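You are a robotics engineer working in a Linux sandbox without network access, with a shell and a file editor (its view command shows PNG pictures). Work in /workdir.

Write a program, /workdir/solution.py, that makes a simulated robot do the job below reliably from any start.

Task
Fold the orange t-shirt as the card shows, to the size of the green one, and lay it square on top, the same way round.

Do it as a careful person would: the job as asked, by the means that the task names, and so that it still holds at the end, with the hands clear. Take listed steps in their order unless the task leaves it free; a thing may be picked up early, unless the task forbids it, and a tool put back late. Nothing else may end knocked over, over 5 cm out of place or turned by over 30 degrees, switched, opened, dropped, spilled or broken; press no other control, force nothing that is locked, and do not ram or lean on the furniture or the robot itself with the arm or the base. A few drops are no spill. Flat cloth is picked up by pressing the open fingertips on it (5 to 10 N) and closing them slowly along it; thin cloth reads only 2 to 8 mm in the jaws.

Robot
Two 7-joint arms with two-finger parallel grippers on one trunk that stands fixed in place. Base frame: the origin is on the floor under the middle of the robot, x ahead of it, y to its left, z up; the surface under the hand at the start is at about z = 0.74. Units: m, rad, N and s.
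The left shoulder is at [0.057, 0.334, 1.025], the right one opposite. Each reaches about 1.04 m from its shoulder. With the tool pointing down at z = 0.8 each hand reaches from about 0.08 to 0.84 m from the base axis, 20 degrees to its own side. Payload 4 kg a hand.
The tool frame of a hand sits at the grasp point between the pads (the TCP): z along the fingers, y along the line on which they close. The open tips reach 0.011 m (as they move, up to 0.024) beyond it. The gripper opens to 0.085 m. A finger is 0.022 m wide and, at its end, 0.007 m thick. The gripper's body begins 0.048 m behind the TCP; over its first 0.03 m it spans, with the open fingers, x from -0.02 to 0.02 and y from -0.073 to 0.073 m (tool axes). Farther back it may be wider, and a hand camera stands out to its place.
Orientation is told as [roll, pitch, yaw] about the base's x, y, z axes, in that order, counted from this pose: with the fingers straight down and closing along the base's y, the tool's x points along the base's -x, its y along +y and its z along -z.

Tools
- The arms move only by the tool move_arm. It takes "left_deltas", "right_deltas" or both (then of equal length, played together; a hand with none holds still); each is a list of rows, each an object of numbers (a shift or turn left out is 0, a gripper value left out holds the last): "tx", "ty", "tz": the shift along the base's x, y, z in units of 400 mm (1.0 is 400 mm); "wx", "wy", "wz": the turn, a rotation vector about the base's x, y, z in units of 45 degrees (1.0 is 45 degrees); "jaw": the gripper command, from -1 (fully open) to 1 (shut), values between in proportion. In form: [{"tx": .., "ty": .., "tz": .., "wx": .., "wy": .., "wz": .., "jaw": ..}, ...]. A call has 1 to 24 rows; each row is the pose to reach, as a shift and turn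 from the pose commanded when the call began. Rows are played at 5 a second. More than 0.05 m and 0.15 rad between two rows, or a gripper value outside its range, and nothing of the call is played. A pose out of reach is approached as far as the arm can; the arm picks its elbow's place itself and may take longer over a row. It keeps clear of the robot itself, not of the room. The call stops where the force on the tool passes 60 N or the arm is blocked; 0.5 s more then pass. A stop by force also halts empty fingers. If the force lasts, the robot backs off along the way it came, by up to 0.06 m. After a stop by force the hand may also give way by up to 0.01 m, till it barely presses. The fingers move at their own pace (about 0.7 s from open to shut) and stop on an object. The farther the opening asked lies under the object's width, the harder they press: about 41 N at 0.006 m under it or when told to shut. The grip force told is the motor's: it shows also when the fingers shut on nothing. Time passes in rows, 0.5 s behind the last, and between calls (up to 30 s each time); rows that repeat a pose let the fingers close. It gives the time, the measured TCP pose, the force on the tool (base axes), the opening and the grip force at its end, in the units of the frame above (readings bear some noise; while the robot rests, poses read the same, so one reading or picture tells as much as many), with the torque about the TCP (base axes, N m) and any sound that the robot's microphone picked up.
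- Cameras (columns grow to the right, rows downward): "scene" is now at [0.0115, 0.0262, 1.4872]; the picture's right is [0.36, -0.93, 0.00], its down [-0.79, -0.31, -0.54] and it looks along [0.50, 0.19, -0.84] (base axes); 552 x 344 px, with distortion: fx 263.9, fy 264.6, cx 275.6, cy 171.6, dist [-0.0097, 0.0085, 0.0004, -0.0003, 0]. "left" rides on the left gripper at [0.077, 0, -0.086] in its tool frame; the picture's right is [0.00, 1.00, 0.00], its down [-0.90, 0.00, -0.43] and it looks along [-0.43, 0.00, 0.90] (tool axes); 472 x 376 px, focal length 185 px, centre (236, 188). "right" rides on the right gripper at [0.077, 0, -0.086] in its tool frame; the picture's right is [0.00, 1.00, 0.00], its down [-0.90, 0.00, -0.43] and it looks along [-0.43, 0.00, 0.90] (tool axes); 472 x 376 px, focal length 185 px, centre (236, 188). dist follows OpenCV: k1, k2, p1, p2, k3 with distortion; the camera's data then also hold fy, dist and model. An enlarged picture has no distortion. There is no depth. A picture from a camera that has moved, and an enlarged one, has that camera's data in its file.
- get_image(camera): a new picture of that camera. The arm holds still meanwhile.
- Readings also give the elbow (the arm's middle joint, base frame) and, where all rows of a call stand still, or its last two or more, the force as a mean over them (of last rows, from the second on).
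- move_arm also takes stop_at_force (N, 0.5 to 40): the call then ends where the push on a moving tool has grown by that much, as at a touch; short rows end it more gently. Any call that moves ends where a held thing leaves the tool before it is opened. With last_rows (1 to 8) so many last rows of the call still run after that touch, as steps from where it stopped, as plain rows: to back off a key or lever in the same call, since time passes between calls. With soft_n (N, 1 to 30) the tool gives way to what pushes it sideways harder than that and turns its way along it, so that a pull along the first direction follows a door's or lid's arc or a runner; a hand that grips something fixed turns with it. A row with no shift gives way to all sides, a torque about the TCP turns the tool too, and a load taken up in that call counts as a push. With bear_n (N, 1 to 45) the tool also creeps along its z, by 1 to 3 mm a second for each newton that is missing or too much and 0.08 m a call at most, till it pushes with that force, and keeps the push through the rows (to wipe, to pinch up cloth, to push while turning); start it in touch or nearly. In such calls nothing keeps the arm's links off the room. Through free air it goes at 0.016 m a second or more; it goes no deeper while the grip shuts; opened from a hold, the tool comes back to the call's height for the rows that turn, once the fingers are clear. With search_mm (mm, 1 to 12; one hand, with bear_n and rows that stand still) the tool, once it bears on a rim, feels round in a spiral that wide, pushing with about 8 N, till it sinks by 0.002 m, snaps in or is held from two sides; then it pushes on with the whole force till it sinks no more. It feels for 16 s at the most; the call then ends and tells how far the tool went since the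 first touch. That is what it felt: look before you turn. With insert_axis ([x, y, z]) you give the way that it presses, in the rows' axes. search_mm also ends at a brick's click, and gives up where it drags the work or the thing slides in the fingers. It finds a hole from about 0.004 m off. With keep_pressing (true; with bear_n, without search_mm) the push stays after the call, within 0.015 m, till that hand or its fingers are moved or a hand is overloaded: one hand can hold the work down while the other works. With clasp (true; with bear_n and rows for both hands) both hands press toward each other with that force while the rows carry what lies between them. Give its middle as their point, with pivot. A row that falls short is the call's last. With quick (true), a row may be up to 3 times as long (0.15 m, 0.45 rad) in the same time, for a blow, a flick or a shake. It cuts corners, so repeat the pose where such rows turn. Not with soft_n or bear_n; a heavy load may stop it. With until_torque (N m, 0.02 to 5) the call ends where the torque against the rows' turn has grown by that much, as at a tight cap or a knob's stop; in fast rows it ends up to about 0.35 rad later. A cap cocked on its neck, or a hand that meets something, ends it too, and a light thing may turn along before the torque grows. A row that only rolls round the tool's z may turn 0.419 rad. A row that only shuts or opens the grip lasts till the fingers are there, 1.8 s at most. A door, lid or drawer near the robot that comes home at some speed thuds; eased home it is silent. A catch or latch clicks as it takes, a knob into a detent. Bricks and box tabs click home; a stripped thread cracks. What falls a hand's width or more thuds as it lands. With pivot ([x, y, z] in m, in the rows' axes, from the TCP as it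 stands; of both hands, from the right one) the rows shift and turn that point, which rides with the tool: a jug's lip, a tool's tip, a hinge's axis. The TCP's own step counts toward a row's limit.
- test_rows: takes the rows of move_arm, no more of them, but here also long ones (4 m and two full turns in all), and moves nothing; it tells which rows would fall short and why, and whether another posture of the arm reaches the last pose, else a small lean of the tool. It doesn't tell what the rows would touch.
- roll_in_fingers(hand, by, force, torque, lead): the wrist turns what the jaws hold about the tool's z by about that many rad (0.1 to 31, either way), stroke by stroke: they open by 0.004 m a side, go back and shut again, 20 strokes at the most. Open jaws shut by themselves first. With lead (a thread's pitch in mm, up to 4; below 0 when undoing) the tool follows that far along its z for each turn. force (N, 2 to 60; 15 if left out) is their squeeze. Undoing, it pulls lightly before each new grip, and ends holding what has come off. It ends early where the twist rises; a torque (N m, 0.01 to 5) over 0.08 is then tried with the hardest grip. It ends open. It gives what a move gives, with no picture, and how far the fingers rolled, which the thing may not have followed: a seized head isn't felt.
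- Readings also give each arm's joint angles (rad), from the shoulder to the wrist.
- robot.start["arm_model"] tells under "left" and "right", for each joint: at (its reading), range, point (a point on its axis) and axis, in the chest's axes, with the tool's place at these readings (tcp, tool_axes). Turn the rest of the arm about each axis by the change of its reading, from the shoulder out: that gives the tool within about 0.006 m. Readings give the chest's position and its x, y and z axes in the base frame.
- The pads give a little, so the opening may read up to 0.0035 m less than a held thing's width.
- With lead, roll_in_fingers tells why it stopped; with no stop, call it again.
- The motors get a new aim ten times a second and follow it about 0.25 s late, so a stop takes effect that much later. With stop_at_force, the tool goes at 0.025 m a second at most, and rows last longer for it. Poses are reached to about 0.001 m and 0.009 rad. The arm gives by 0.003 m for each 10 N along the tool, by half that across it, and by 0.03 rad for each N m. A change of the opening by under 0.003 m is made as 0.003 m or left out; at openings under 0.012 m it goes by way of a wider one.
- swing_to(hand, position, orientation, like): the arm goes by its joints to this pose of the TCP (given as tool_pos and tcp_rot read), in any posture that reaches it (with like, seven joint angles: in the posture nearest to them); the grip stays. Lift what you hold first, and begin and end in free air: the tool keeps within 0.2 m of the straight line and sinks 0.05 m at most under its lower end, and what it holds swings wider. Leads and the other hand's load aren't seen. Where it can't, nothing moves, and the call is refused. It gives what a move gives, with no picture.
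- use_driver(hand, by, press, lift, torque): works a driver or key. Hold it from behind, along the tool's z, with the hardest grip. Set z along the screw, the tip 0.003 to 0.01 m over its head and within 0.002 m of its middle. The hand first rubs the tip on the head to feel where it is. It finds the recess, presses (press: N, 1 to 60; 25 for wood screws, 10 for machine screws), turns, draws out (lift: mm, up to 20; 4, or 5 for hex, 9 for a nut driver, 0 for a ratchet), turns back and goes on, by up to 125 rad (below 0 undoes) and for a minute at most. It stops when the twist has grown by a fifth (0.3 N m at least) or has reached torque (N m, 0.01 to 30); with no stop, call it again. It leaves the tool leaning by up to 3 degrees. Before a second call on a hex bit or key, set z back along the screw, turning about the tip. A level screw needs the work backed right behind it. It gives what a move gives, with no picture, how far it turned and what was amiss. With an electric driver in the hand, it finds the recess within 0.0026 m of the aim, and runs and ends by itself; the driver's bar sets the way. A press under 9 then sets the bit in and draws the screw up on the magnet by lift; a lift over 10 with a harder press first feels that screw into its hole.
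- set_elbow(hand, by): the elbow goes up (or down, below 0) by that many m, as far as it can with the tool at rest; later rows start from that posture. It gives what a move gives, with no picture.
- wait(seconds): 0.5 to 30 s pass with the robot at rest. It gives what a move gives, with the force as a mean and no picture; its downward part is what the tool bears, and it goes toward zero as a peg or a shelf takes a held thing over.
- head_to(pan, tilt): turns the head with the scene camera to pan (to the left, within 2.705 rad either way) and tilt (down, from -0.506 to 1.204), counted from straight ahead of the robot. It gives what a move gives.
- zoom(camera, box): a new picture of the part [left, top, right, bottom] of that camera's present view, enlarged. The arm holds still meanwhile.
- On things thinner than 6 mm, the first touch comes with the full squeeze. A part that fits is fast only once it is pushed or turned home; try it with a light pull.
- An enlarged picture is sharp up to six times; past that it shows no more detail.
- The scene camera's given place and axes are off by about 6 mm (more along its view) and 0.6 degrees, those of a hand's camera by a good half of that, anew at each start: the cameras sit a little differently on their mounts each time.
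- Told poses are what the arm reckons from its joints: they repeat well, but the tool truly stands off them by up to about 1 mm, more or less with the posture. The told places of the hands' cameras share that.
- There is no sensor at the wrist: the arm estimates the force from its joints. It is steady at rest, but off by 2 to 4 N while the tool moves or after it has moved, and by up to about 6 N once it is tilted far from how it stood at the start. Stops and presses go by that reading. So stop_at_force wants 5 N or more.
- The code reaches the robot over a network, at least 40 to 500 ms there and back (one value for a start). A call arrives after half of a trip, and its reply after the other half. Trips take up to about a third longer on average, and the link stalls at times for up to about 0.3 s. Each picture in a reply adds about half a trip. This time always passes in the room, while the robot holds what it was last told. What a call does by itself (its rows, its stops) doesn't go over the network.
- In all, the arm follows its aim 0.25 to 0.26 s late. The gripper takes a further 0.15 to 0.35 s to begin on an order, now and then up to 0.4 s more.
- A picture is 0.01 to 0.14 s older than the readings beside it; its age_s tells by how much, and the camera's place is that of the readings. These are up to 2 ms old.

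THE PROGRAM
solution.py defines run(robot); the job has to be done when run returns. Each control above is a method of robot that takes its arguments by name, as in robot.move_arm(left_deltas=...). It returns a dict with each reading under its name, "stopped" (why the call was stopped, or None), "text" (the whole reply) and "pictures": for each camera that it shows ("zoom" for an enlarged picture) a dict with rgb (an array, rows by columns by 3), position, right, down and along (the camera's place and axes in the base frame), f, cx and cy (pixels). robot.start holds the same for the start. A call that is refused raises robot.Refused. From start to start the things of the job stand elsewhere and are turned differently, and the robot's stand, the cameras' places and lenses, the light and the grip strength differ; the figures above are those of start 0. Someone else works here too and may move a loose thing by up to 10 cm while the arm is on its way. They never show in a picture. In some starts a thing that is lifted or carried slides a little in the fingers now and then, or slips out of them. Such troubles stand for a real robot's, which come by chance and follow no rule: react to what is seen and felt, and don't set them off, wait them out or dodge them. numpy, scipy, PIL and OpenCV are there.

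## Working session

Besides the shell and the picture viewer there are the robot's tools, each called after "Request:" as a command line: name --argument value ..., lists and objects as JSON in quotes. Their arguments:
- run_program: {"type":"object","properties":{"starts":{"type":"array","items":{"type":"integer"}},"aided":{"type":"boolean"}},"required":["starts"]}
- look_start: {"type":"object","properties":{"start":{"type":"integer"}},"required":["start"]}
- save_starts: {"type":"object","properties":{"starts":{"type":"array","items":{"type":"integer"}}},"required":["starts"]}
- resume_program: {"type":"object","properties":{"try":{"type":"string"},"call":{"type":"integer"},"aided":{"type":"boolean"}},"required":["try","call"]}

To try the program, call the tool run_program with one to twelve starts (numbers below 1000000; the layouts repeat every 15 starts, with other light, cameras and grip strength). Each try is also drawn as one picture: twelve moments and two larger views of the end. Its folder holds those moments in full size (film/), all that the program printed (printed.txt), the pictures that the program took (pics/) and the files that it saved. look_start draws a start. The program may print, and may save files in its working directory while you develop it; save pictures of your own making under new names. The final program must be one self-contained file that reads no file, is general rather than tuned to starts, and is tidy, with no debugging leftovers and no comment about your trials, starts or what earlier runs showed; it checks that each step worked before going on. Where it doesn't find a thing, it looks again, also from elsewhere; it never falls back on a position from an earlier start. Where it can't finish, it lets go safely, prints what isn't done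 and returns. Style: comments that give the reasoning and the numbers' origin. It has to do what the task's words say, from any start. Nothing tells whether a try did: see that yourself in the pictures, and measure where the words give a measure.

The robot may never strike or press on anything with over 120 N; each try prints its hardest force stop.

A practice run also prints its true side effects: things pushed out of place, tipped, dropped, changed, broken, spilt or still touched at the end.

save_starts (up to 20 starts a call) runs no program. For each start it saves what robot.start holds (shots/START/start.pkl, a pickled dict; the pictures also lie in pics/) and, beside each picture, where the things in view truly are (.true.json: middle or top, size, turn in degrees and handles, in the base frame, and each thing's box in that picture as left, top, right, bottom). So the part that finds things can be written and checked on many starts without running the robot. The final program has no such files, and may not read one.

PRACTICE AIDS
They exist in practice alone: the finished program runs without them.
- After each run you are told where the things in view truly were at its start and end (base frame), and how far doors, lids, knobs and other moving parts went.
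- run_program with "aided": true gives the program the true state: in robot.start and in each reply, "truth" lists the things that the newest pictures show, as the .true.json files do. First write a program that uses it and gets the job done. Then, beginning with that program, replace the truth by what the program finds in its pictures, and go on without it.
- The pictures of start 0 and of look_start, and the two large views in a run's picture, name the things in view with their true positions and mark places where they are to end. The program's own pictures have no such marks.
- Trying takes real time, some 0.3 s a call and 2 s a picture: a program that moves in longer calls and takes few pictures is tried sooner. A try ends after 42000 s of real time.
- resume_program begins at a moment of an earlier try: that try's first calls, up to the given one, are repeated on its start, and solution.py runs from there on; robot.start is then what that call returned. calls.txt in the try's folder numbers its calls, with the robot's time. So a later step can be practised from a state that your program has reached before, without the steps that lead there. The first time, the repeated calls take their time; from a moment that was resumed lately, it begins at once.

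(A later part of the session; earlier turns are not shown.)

Request:
run_program --starts '[635640,223456,370581,986227,336878,443289,770110,796968,987612,33403,759080,427709]'

```text
start 635640: the program ran to its end; ended at 195 s after 107 calls; force stops 0; side effects: none; picture: runs/039_start635640/film.png
truly, at the start (base frame, m): orange t-shirt middle [0.53, 0.116, 0.742], its own corners (two of the hem, then the upper outer ends) [[0.715, -0.101, 0.742], [0.383, -0.129, 0.742], [0.268, 0.209, 0.743], [0.771, 0.252, 0.743]], the middle of its top edge [0.512, 0.318, 0.742], 100% lying open; folded green t-shirt middle [0.492, -0.331, 0.78], turned -72.0 degrees; folded blue t-shirt middle [0.49, -0.325, 0.759], turned -75.0 degrees; pile board middle [0.489, -0.329, 0.744], turned -74.0 degrees; folding card middle [0.787, -0.369, 0.873], turned -86.0 degrees
truly, at the end (base frame, m): orange t-shirt middle [0.48, -0.335, 0.804], its own corners (two of the hem, then the upper outer ends) [[0.568, -0.246, 0.804], [0.596, -0.341, 0.796], [0.48, -0.28, 0.803], [0.521, -0.379, 0.803]], the middle of its top edge [0.584, -0.304, 0.797], 26% lying open; folded green t-shirt middle [0.492, -0.331, 0.78], turned -72.0 degrees; folded blue t-shirt middle [0.49, -0.325, 0.759], turned -75.0 degrees; pile board middle [0.489, -0.329, 0.744], turned -74.0 degrees; folding card middle [0.787, -0.369, 0.873], turned -86.0 degrees
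folded and on the pile: 0.227 x 0.177 m on a pile of 0.220 x 0.180, edges within 0.007, 0.003 sticks out

start 223456: the program ran to its end; ended at 183 s after 105 calls; force stops 0; side effects: none; picture: runs/039_start223456/film.png
truly, at the start (base frame, m): orange t-shirt middle [0.53, 0.153, 0.742], its own corners (two of the hem, then the upper outer ends) [[0.381, 0.397, 0.742], [0.713, 0.372, 0.742], [0.772, 0.02, 0.743], [0.269, 0.058, 0.743]], the middle of its top edge [0.514, -0.048, 0.742], 100% lying open; folded green t-shirt middle [0.415, -0.273, 0.78], turned -106.0 degrees; folded blue t-shirt middle [0.413, -0.269, 0.759], turned -109.0 degrees; pile board middle [0.413, -0.269, 0.744], turned -107.0 degrees
truly, at the end (base frame, m): orange t-shirt middle [0.407, -0.268, 0.804], its own corners (two of the hem, then the upper outer ends) [[0.517, -0.259, 0.797], [0.493, -0.317, 0.798], [0.447, -0.23, 0.807], [0.432, -0.321, 0.808]], the middle of its top edge [0.514, -0.301, 0.792], 27% lying open; folded green t-shirt middle [0.415, -0.273, 0.78], turned -106.0 degrees; folded blue t-shirt middle [0.413, -0.269, 0.759], turned -109.0 degrees; pile board middle [0.413, -0.269, 0.744], turned -107.0 degrees; folding card middle [0.743, -0.307, 0.873], turned -91.0 degrees
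folded and on the pile: 0.228 x 0.183 m on a pile of 0.220 x 0.179, edges within 0.005, 0.006 sticks out

start 370581: the program ran to its end; ended at 191 s after 102 calls; force stops 0; side effects: none; picture: runs/039_start370581/film.png
truly, at the start (base frame, m): orange t-shirt middle [0.529, 0.216, 0.742], its own corners (two of the hem, then the upper outer ends) [[0.717, 0.001, 0.742], [0.386, -0.03, 0.742], [0.267, 0.306, 0.743], [0.77, 0.354, 0.743]], the middle of its top edge [0.51, 0.418, 0.742], 100% lying open; folded green t-shirt middle [0.382, -0.214, 0.78], turned -93.0 degrees; folded blue t-shirt middle [0.38, -0.214, 0.759], turned -95.0 degrees; pile board middle [0.379, -0.211, 0.744], turned -94.0 degrees
truly, at the end (base frame, m): orange t-shirt middle [0.38, -0.209, 0.805], its own corners (two of the hem, then the upper outer ends) [[0.485, -0.174, 0.796], [0.462, -0.257, 0.802], [0.416, -0.16, 0.807], [0.406, -0.261, 0.81]], the middle of its top edge [0.495, -0.2, 0.791], 26% lying open; folded green t-shirt middle [0.382, -0.214, 0.78], turned -93.0 degrees; folded blue t-shirt middle [0.38, -0.214, 0.759], turned -95.0 degrees; pile board middle [0.379, -0.211, 0.744], turned -94.0 degrees
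folded and on the pile: 0.228 x 0.174 m on a pile of 0.219 x 0.179, edges within 0.018, 0.006 sticks out

start 986227: the program ran to its end; ended at 182 s after 109 calls; force stops 0; side effects: none; picture: runs/039_start986227/film.png
truly, at the start (base frame, m): orange t-shirt middle [0.53, 0.116, 0.742], its own corners (two of the hem, then the upper outer ends) [[0.697, -0.116, 0.742], [0.364, -0.116, 0.742], [0.278, 0.231, 0.743], [0.782, 0.231, 0.743]], the middle of its top edge [0.53, 0.319, 0.742], 100% lying open; folded green t-shirt middle [0.478, -0.302, 0.78], turned -96.0 degrees; folded blue t-shirt middle [0.477, -0.304, 0.759], turned -99.0 degrees; pile board middle [0.476, -0.298, 0.744], turned -97.0 degrees
truly, at the end (base frame, m): orange t-shirt middle [0.466, -0.298, 0.803], its own corners (two of the hem, then the upper outer ends) [[0.567, -0.26, 0.798], [0.552, -0.35, 0.796], [0.508, -0.251, 0.805], [0.505, -0.342, 0.806]], the middle of its top edge [0.585, -0.311, 0.792], 28% lying open; folded green t-shirt middle [0.478, -0.302, 0.78], turned -96.0 degrees; folded blue t-shirt middle [0.477, -0.304, 0.759], turned -99.0 degrees; pile board middle [0.476, -0.298, 0.744], turned -97.0 degrees; folding card middle [0.779, -0.354, 0.873], turned -91.0 degrees
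folded and on the pile: 0.234 x 0.185 m on a pile of 0.221 x 0.180, edges within 0.007, 0.006 sticks out

start 336878: the program ran to its end; ended at 211 s after 113 calls; force stops 0; side effects: none; picture: runs/039_start336878/film.png
truly, at the start (base frame, m): orange t-shirt middle [0.53, 0.116, 0.742], its own corners (two of the hem, then the upper outer ends) [[0.707, -0.108, 0.742], [0.374, -0.123, 0.742], [0.272, 0.219, 0.743], [0.777, 0.242, 0.743]], the middle of its top edge [0.52, 0.318, 0.742], 100% lying open; folded green t-shirt middle [0.473, -0.371, 0.78], turned -77.0 degrees; folded blue t-shirt middle [0.472, -0.362, 0.759], turned -80.0 degrees; pile board middle [0.469, -0.369, 0.744], turned -79.0 degrees; folding card middle [0.757, -0.362, 0.873], turned -91.0 degrees
truly, at the end (base frame, m): orange t-shirt middle [0.455, -0.375, 0.803], its own corners (two of the hem, then the upper outer ends) [[0.546, -0.314, 0.802], [0.562, -0.384, 0.799], [0.475, -0.324, 0.808], [0.5, -0.411, 0.801]], the middle of its top edge [0.566, -0.348, 0.792], 27% lying open; folded green t-shirt middle [0.473, -0.371, 0.78], turned -77.0 degrees; folded blue t-shirt middle [0.472, -0.362, 0.759], turned -80.0 degrees; pile board middle [0.469, -0.369, 0.744], turned -79.0 degrees; folding card middle [0.757, -0.362, 0.873], turned -91.0 degrees
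folded and on the pile: 0.231 x 0.180 m on a pile of 0.220 x 0.180, edges within 0.011, 0.004 sticks out

start 443289: the program ran to its end; ended at 237 s after 113 calls; force stops 0; side effects: none; picture: runs/039_start443289/film.png
truly, at the start (base frame, m): orange t-shirt middle [0.529, 0.116, 0.742], its own corners (two of the hem, then the upper outer ends) [[0.717, -0.099, 0.742], [0.386, -0.13, 0.742], [0.267, 0.207, 0.743], [0.77, 0.254, 0.743]], the middle of its top edge [0.51, 0.318, 0.742], 100% lying open; folded green t-shirt middle [0.463, -0.295, 0.78], turned -93.0 degrees; folded blue t-shirt middle [0.461, -0.296, 0.759], turned -96.0 degrees; pile board middle [0.46, -0.292, 0.744], turned -95.0 degrees; folding card middle [0.796, -0.352, 0.873], turned -92.0 degrees
truly, at the end (base frame, m): orange t-shirt middle [0.447, -0.294, 0.803], its own corners (two of the hem, then the upper outer ends) [[0.544, -0.247, 0.802], [0.538, -0.338, 0.795], [0.486, -0.247, 0.809], [0.478, -0.343, 0.801]], the middle of its top edge [0.569, -0.305, 0.792], 28% lying open; folded green t-shirt middle [0.463, -0.295, 0.78], turned -93.0 degrees; folded blue t-shirt middle [0.461, -0.295, 0.759], turned -96.0 degrees; pile board middle [0.46, -0.292, 0.744], turned -95.0 degrees; folding card middle [0.796, -0.352, 0.873], turned -92.0 degrees
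folded and on the pile: 0.237 x 0.182 m on a pile of 0.221 x 0.180, edges within 0.009, 0.007 sticks out

start 770110: the program ran to its end; ended at 234 s after 119 calls; force stops 0; side effects: none; picture: runs/039_start770110/film.png
truly, at the start (base frame, m): orange t-shirt middle [0.529, 0.103, 0.742], its own corners (two of the hem, then the upper outer ends) [[0.385, 0.35, 0.742], [0.716, 0.319, 0.742], [0.77, -0.034, 0.743], [0.268, 0.012, 0.743]], the middle of its top edge [0.511, -0.098, 0.742], 100% lying open; folded green t-shirt middle [0.471, -0.37, 0.78], turned -118.0 degrees; folded blue t-shirt middle [0.469, -0.362, 0.759], turned -121.0 degrees; pile board middle [0.47, -0.366, 0.744], turned -119.0 degrees
truly, at the end (base frame, m): orange t-shirt middle [0.467, -0.367, 0.805], its own corners (two of the hem, then the upper outer ends) [[0.578, -0.374, 0.797], [0.529, -0.448, 0.799], [0.529, -0.344, 0.803], [0.482, -0.426, 0.813]], the middle of its top edge [0.568, -0.417, 0.792], 26% lying open; folded green t-shirt middle [0.471, -0.37, 0.78], turned -118.0 degrees; folded blue t-shirt middle [0.469, -0.362, 0.759], turned -121.0 degrees; pile board middle [0.47, -0.366, 0.744], turned -119.0 degrees; folding card middle [0.827, -0.374, 0.873], turned -84.0 degrees
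folded and on the pile: 0.233 x 0.172 m on a pile of 0.221 x 0.179, edges within 0.011, 0.007 sticks out

start 796968: the program ran to its end; ended at 179 s after 102 calls; force stops 0; side effects: none; picture: runs/039_start796968/film.png
truly, at the start (base frame, m): orange t-shirt middle [0.529, 0.103, 0.742], its own corners (two of the hem, then the upper outer ends) [[0.388, 0.351, 0.742], [0.719, 0.317, 0.742], [0.769, -0.037, 0.743], [0.267, 0.015, 0.743]], the middle of its top edge [0.509, -0.098, 0.742], 100% lying open; folded green t-shirt middle [0.474, -0.307, 0.78], turned -63.0 degrees; folded blue t-shirt middle [0.47, -0.308, 0.759], turned -66.0 degrees; pile board middle [0.47, -0.306, 0.744], turned -64.0 degrees
truly, at the end (base frame, m): orange t-shirt middle [0.467, -0.307, 0.804], its own corners (two of the hem, then the upper outer ends) [[0.539, -0.209, 0.795], [0.566, -0.303, 0.81], [0.471, -0.246, 0.801], [0.517, -0.329, 0.808]], the middle of its top edge [0.567, -0.257, 0.794], 26% lying open; folded green t-shirt middle [0.474, -0.307, 0.78], turned -63.0 degrees; folded blue t-shirt middle [0.471, -0.308, 0.759], turned -66.0 degrees; pile board middle [0.47, -0.306, 0.744], turned -64.0 degrees; folding card middle [0.777, -0.351, 0.873], turned -87.0 degrees
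folded and on the pile: 0.226 x 0.173 m on a pile of 0.219 x 0.179, edges within 0.010, 0.009 sticks out

start 987612: the program ran to its end; ended at 206 s after 110 calls; force stops 0; side effects: none; picture: runs/039_start987612/film.png
truly, at the start (base frame, m): orange t-shirt middle [0.53, 0.116, 0.742], its own corners (two of the hem, then the upper outer ends) [[0.711, -0.104, 0.742], [0.379, -0.126, 0.742], [0.27, 0.214, 0.743], [0.774, 0.248, 0.743]], the middle of its top edge [0.516, 0.318, 0.742], 100% lying open; folded green t-shirt middle [0.455, -0.347, 0.78], turned -82.0 degrees; folded blue t-shirt middle [0.455, -0.338, 0.759], turned -84.0 degrees; pile board middle [0.452, -0.344, 0.744], turned -83.0 degrees
truly, at the end (base frame, m): orange t-shirt middle [0.436, -0.347, 0.804], its own corners (two of the hem, then the upper outer ends) [[0.538, -0.293, 0.801], [0.541, -0.373, 0.796], [0.469, -0.292, 0.808], [0.469, -0.39, 0.8]], the middle of its top edge [0.548, -0.317, 0.796], 27% lying open; folded green t-shirt middle [0.455, -0.347, 0.78], turned -81.0 degrees; folded blue t-shirt middle [0.455, -0.338, 0.759], turned -84.0 degrees; pile board middle [0.452, -0.344, 0.744], turned -83.0 degrees; folding card middle [0.777, -0.362, 0.873], turned -88.0 degrees
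folded and on the pile: 0.232 x 0.177 m on a pile of 0.220 x 0.180, edges within 0.012, 0.006 sticks out

start 33403: the program ran to its end; ended at 264 s after 116 calls; force stops 0; side effects: none; picture: runs/039_start33403/film.png
truly, at the start (base frame, m): orange t-shirt middle [0.53, 0.116, 0.742], its own corners (two of the hem, then the upper outer ends) [[0.697, -0.116, 0.742], [0.364, -0.116, 0.742], [0.278, 0.231, 0.743], [0.782, 0.231, 0.743]], the middle of its top edge [0.53, 0.319, 0.742], 100% lying open; folded green t-shirt middle [0.496, -0.359, 0.78], turned -103.0 degrees; folded blue t-shirt middle [0.495, -0.358, 0.759], turned -105.0 degrees; pile board middle [0.494, -0.355, 0.744], turned -104.0 degrees
truly, at the end (base frame, m): orange t-shirt middle [0.486, -0.352, 0.804], its own corners (two of the hem, then the upper outer ends) [[0.598, -0.338, 0.801], [0.566, -0.415, 0.804], [0.539, -0.313, 0.806], [0.51, -0.404, 0.8]], the middle of its top edge [0.6, -0.369, 0.794], 26% lying open; folded green t-shirt middle [0.496, -0.359, 0.78], turned -103.0 degrees; folded blue t-shirt middle [0.495, -0.358, 0.759], turned -105.0 degrees; pile board middle [0.494, -0.355, 0.744], turned -104.0 degrees; folding card middle [0.809, -0.366, 0.873], turned -98.0 degrees
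folded and on the pile: 0.232 x 0.170 m on a pile of 0.220 x 0.179, edges within 0.008, 0.006 sticks out

start 759080: the program ran to its end; ended at 193 s after 102 calls; force stops 0; side effects: none; picture: runs/039_start759080/film.png
truly, at the start (base frame, m): orange t-shirt middle [0.53, 0.116, 0.742], its own corners (two of the hem, then the upper outer ends) [[0.697, -0.115, 0.742], [0.364, -0.116, 0.742], [0.277, 0.23, 0.743], [0.782, 0.232, 0.743]], the middle of its top edge [0.529, 0.319, 0.742], 100% lying open; folded green t-shirt middle [0.417, -0.373, 0.78], turned -101.0 degrees; folded blue t-shirt middle [0.415, -0.373, 0.759], turned -104.0 degrees; pile board middle [0.414, -0.369, 0.744], turned -102.0 degrees
truly, at the end (base frame, m): orange t-shirt middle [0.409, -0.367, 0.804], its own corners (two of the hem, then the upper outer ends) [[0.516, -0.343, 0.798], [0.485, -0.431, 0.8], [0.457, -0.331, 0.806], [0.424, -0.417, 0.807]], the middle of its top edge [0.525, -0.389, 0.792], 27% lying open; folded green t-shirt middle [0.417, -0.373, 0.78], turned -101.0 degrees; folded blue t-shirt middle [0.415, -0.373, 0.759], turned -104.0 degrees; pile board middle [0.414, -0.369, 0.744], turned -102.0 degrees
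folded and on the pile: 0.230 x 0.179 m on a pile of 0.219 x 0.179, edges within 0.009, 0.007 sticks out

start 427709: the program ran to its end; ended at 184 s after 107 calls; force stops 0; side effects: none; picture: runs/039_start427709/film.png
truly, at the start (base frame, m): orange t-shirt middle [0.53, 0.103, 0.742], its own corners (two of the hem, then the upper outer ends) [[0.383, 0.348, 0.742], [0.715, 0.321, 0.742], [0.772, -0.032, 0.743], [0.269, 0.01, 0.743]], the middle of its top edge [0.513, -0.098, 0.742], 100% lying open; folded green t-shirt middle [0.41, -0.3, 0.78], turned -72.0 degrees; folded blue t-shirt middle [0.408, -0.294, 0.759], turned -74.0 degrees; pile board middle [0.407, -0.298, 0.744], turned -73.0 degrees
truly, at the end (base frame, m): orange t-shirt middle [0.397, -0.302, 0.804], its own corners (two of the hem, then the upper outer ends) [[0.497, -0.234, 0.795], [0.497, -0.304, 0.81], [0.406, -0.241, 0.801], [0.44, -0.327, 0.808]], the middle of its top edge [0.497, -0.259, 0.796], 25% lying open; folded green t-shirt middle [0.41, -0.3, 0.78], turned -72.0 degrees; folded blue t-shirt middle [0.408, -0.294, 0.759], turned -74.0 degrees; pile board middle [0.407, -0.298, 0.744], turned -73.0 degrees; folding card middle [0.763, -0.371, 0.873], turned -84.0 degrees
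folded and on the pile: 0.223 x 0.166 m on a pile of 0.219 x 0.178, edges within 0.009, 0.005 sticks out
```

```bash
cd /workdir/dev; cat > truth_039.txt <<'E'
635640 0.492 -0.331 -72 0.584 -0.304 0.48 -0.335
223456 0.415 -0.273 -106 0.514 -0.301 0.407 -0.268
370581 0.382 -0.214 -93 0.495 -0.2 0.38 -0.209
986227 0.478 -0.302 -96 0.585 -0.311 0.466 -0.298
336878 0.473 -0.371 -77 0.566 -0.348 0.455 -0.375
443289 0.463 -0.295 -93 0.569 -0.305 0.447 -0.294
770110 0.471 -0.37 -118 0.568 -0.417 0.467 -0.367
796968 0.474 -0.307 -63 0.567 -0.257 0.467 -0.307
987612 0.455 -0.347 -81.5 0.548 -0.317 0.436 -0.347
33403 0.496 -0.359 -103 0.6 -0.369 0.486 -0.352
759080 0.417 -0.373 -101 0.525 -0.389 0.409 -0.367
427709 0.41 -0.3 -72 0.497 -0.259 0.397 -0.302
E
python rep2.py 039; grep -h 'trying\|not done' ../runs/039_start*/printed.txt; cmp ../solution.py ../runs/039_start427709/solution.py && echo final-in-place; grep -n 'open(\|truth\|pickle\|print(' ../solution.py
```

```text
635640 neck [96, -3] mid [-13, 0] | u [-116, 113] v [-96, 93] box [229, 189] LW [225, 180] out 4 ang 2.5 fill 0.89
223456 neck [103, 0] mid [-9, 3] | u [-112, 115] v [-94, 103] box [228, 198] LW [225, 189] out 5 ang 0.9 fill 0.90
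370581 neck [112, 20] mid [-2, 5] | u [-111, 120] v [-81, 107] box [231, 188] LW [226, 179] out 6 ang 3.3 fill 0.88
986227 neck [107, 2] mid [-12, 3] | u [-117, 118] v [-95, 103] box [235, 198] LW [232, 189] out 5 ang 0.2 fill 0.90
336878 neck [96, 1] mid [-18, 0] | u [-124, 110] v [-95, 97] box [233, 192] LW [230, 187] out 4 ang 1.1 fill 0.92
443289 neck [106, -4] mid [-16, 0] | u [-120, 116] v [-96, 95] box [235, 191] LW [235, 183] out 5 ang -0.6 fill 0.92
770110 neck [108, 4] mid [-5, 1] | u [-115, 121] v [-90, 96] box [236, 186] LW [231, 177] out 6 ang 2.8 fill 0.90
796968 neck [106, 2] mid [-6, 3] | u [-111, 114] v [-88, 104] box [225, 192] LW [223, 180] out 8 ang 3.1 fill 0.88
987612 neck [96, 16] mid [-19, 3] | u [-124, 110] v [-91, 100] box [234, 191] LW [229, 182] out 5 ang 0.9 fill 0.89
33403 neck [104, 14] mid [-11, 5] | u [-118, 115] v [-86, 99] box [234, 184] LW [230, 175] out 5 ang -0.1 fill 0.89
759080 neck [109, 5] mid [-9, 4] | u [-112, 117] v [-93, 102] box [229, 195] LW [227, 184] out 7 ang -0.1 fill 0.91
427709 neck [95, 12] mid [-13, 2] | u [-116, 107] v [-81, 95] box [223, 176] LW [221, 171] out 4 ang -0.3 fill 0.92
final-in-place
635:                print(f"trying again: {new}")
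1132:        print(f"folded and on the pile: {report}")
1143:            print(f"not done: {', '.join(name for name, _ in steps[done:])} ({trouble})")
1148:                print(f"the hands couldn't be lifted clear ({stuck})")
```

View /tmp/a.png

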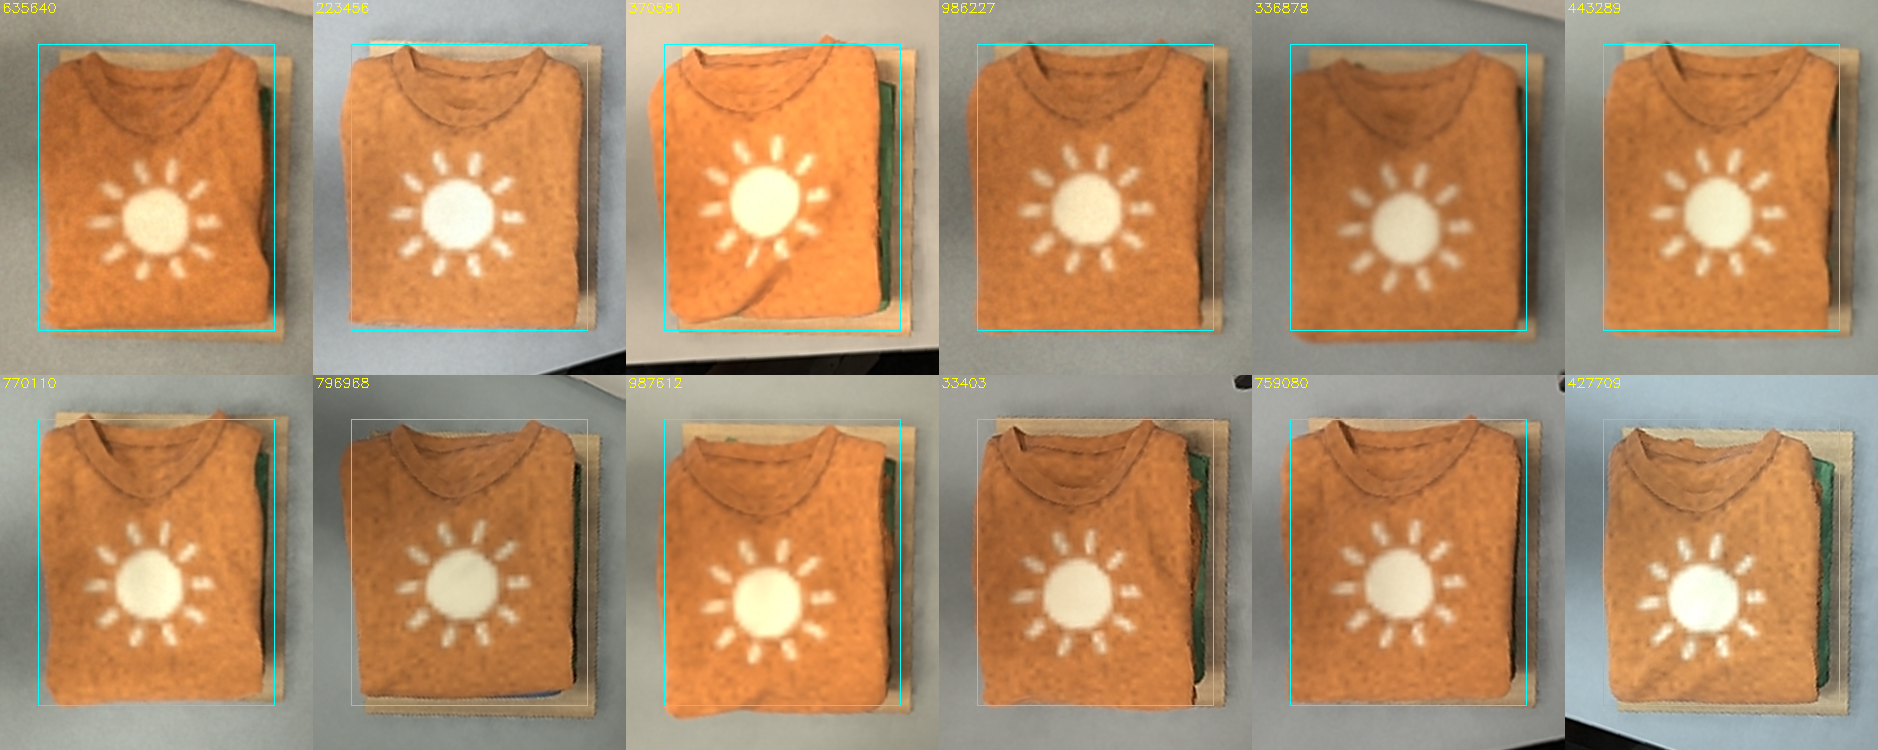

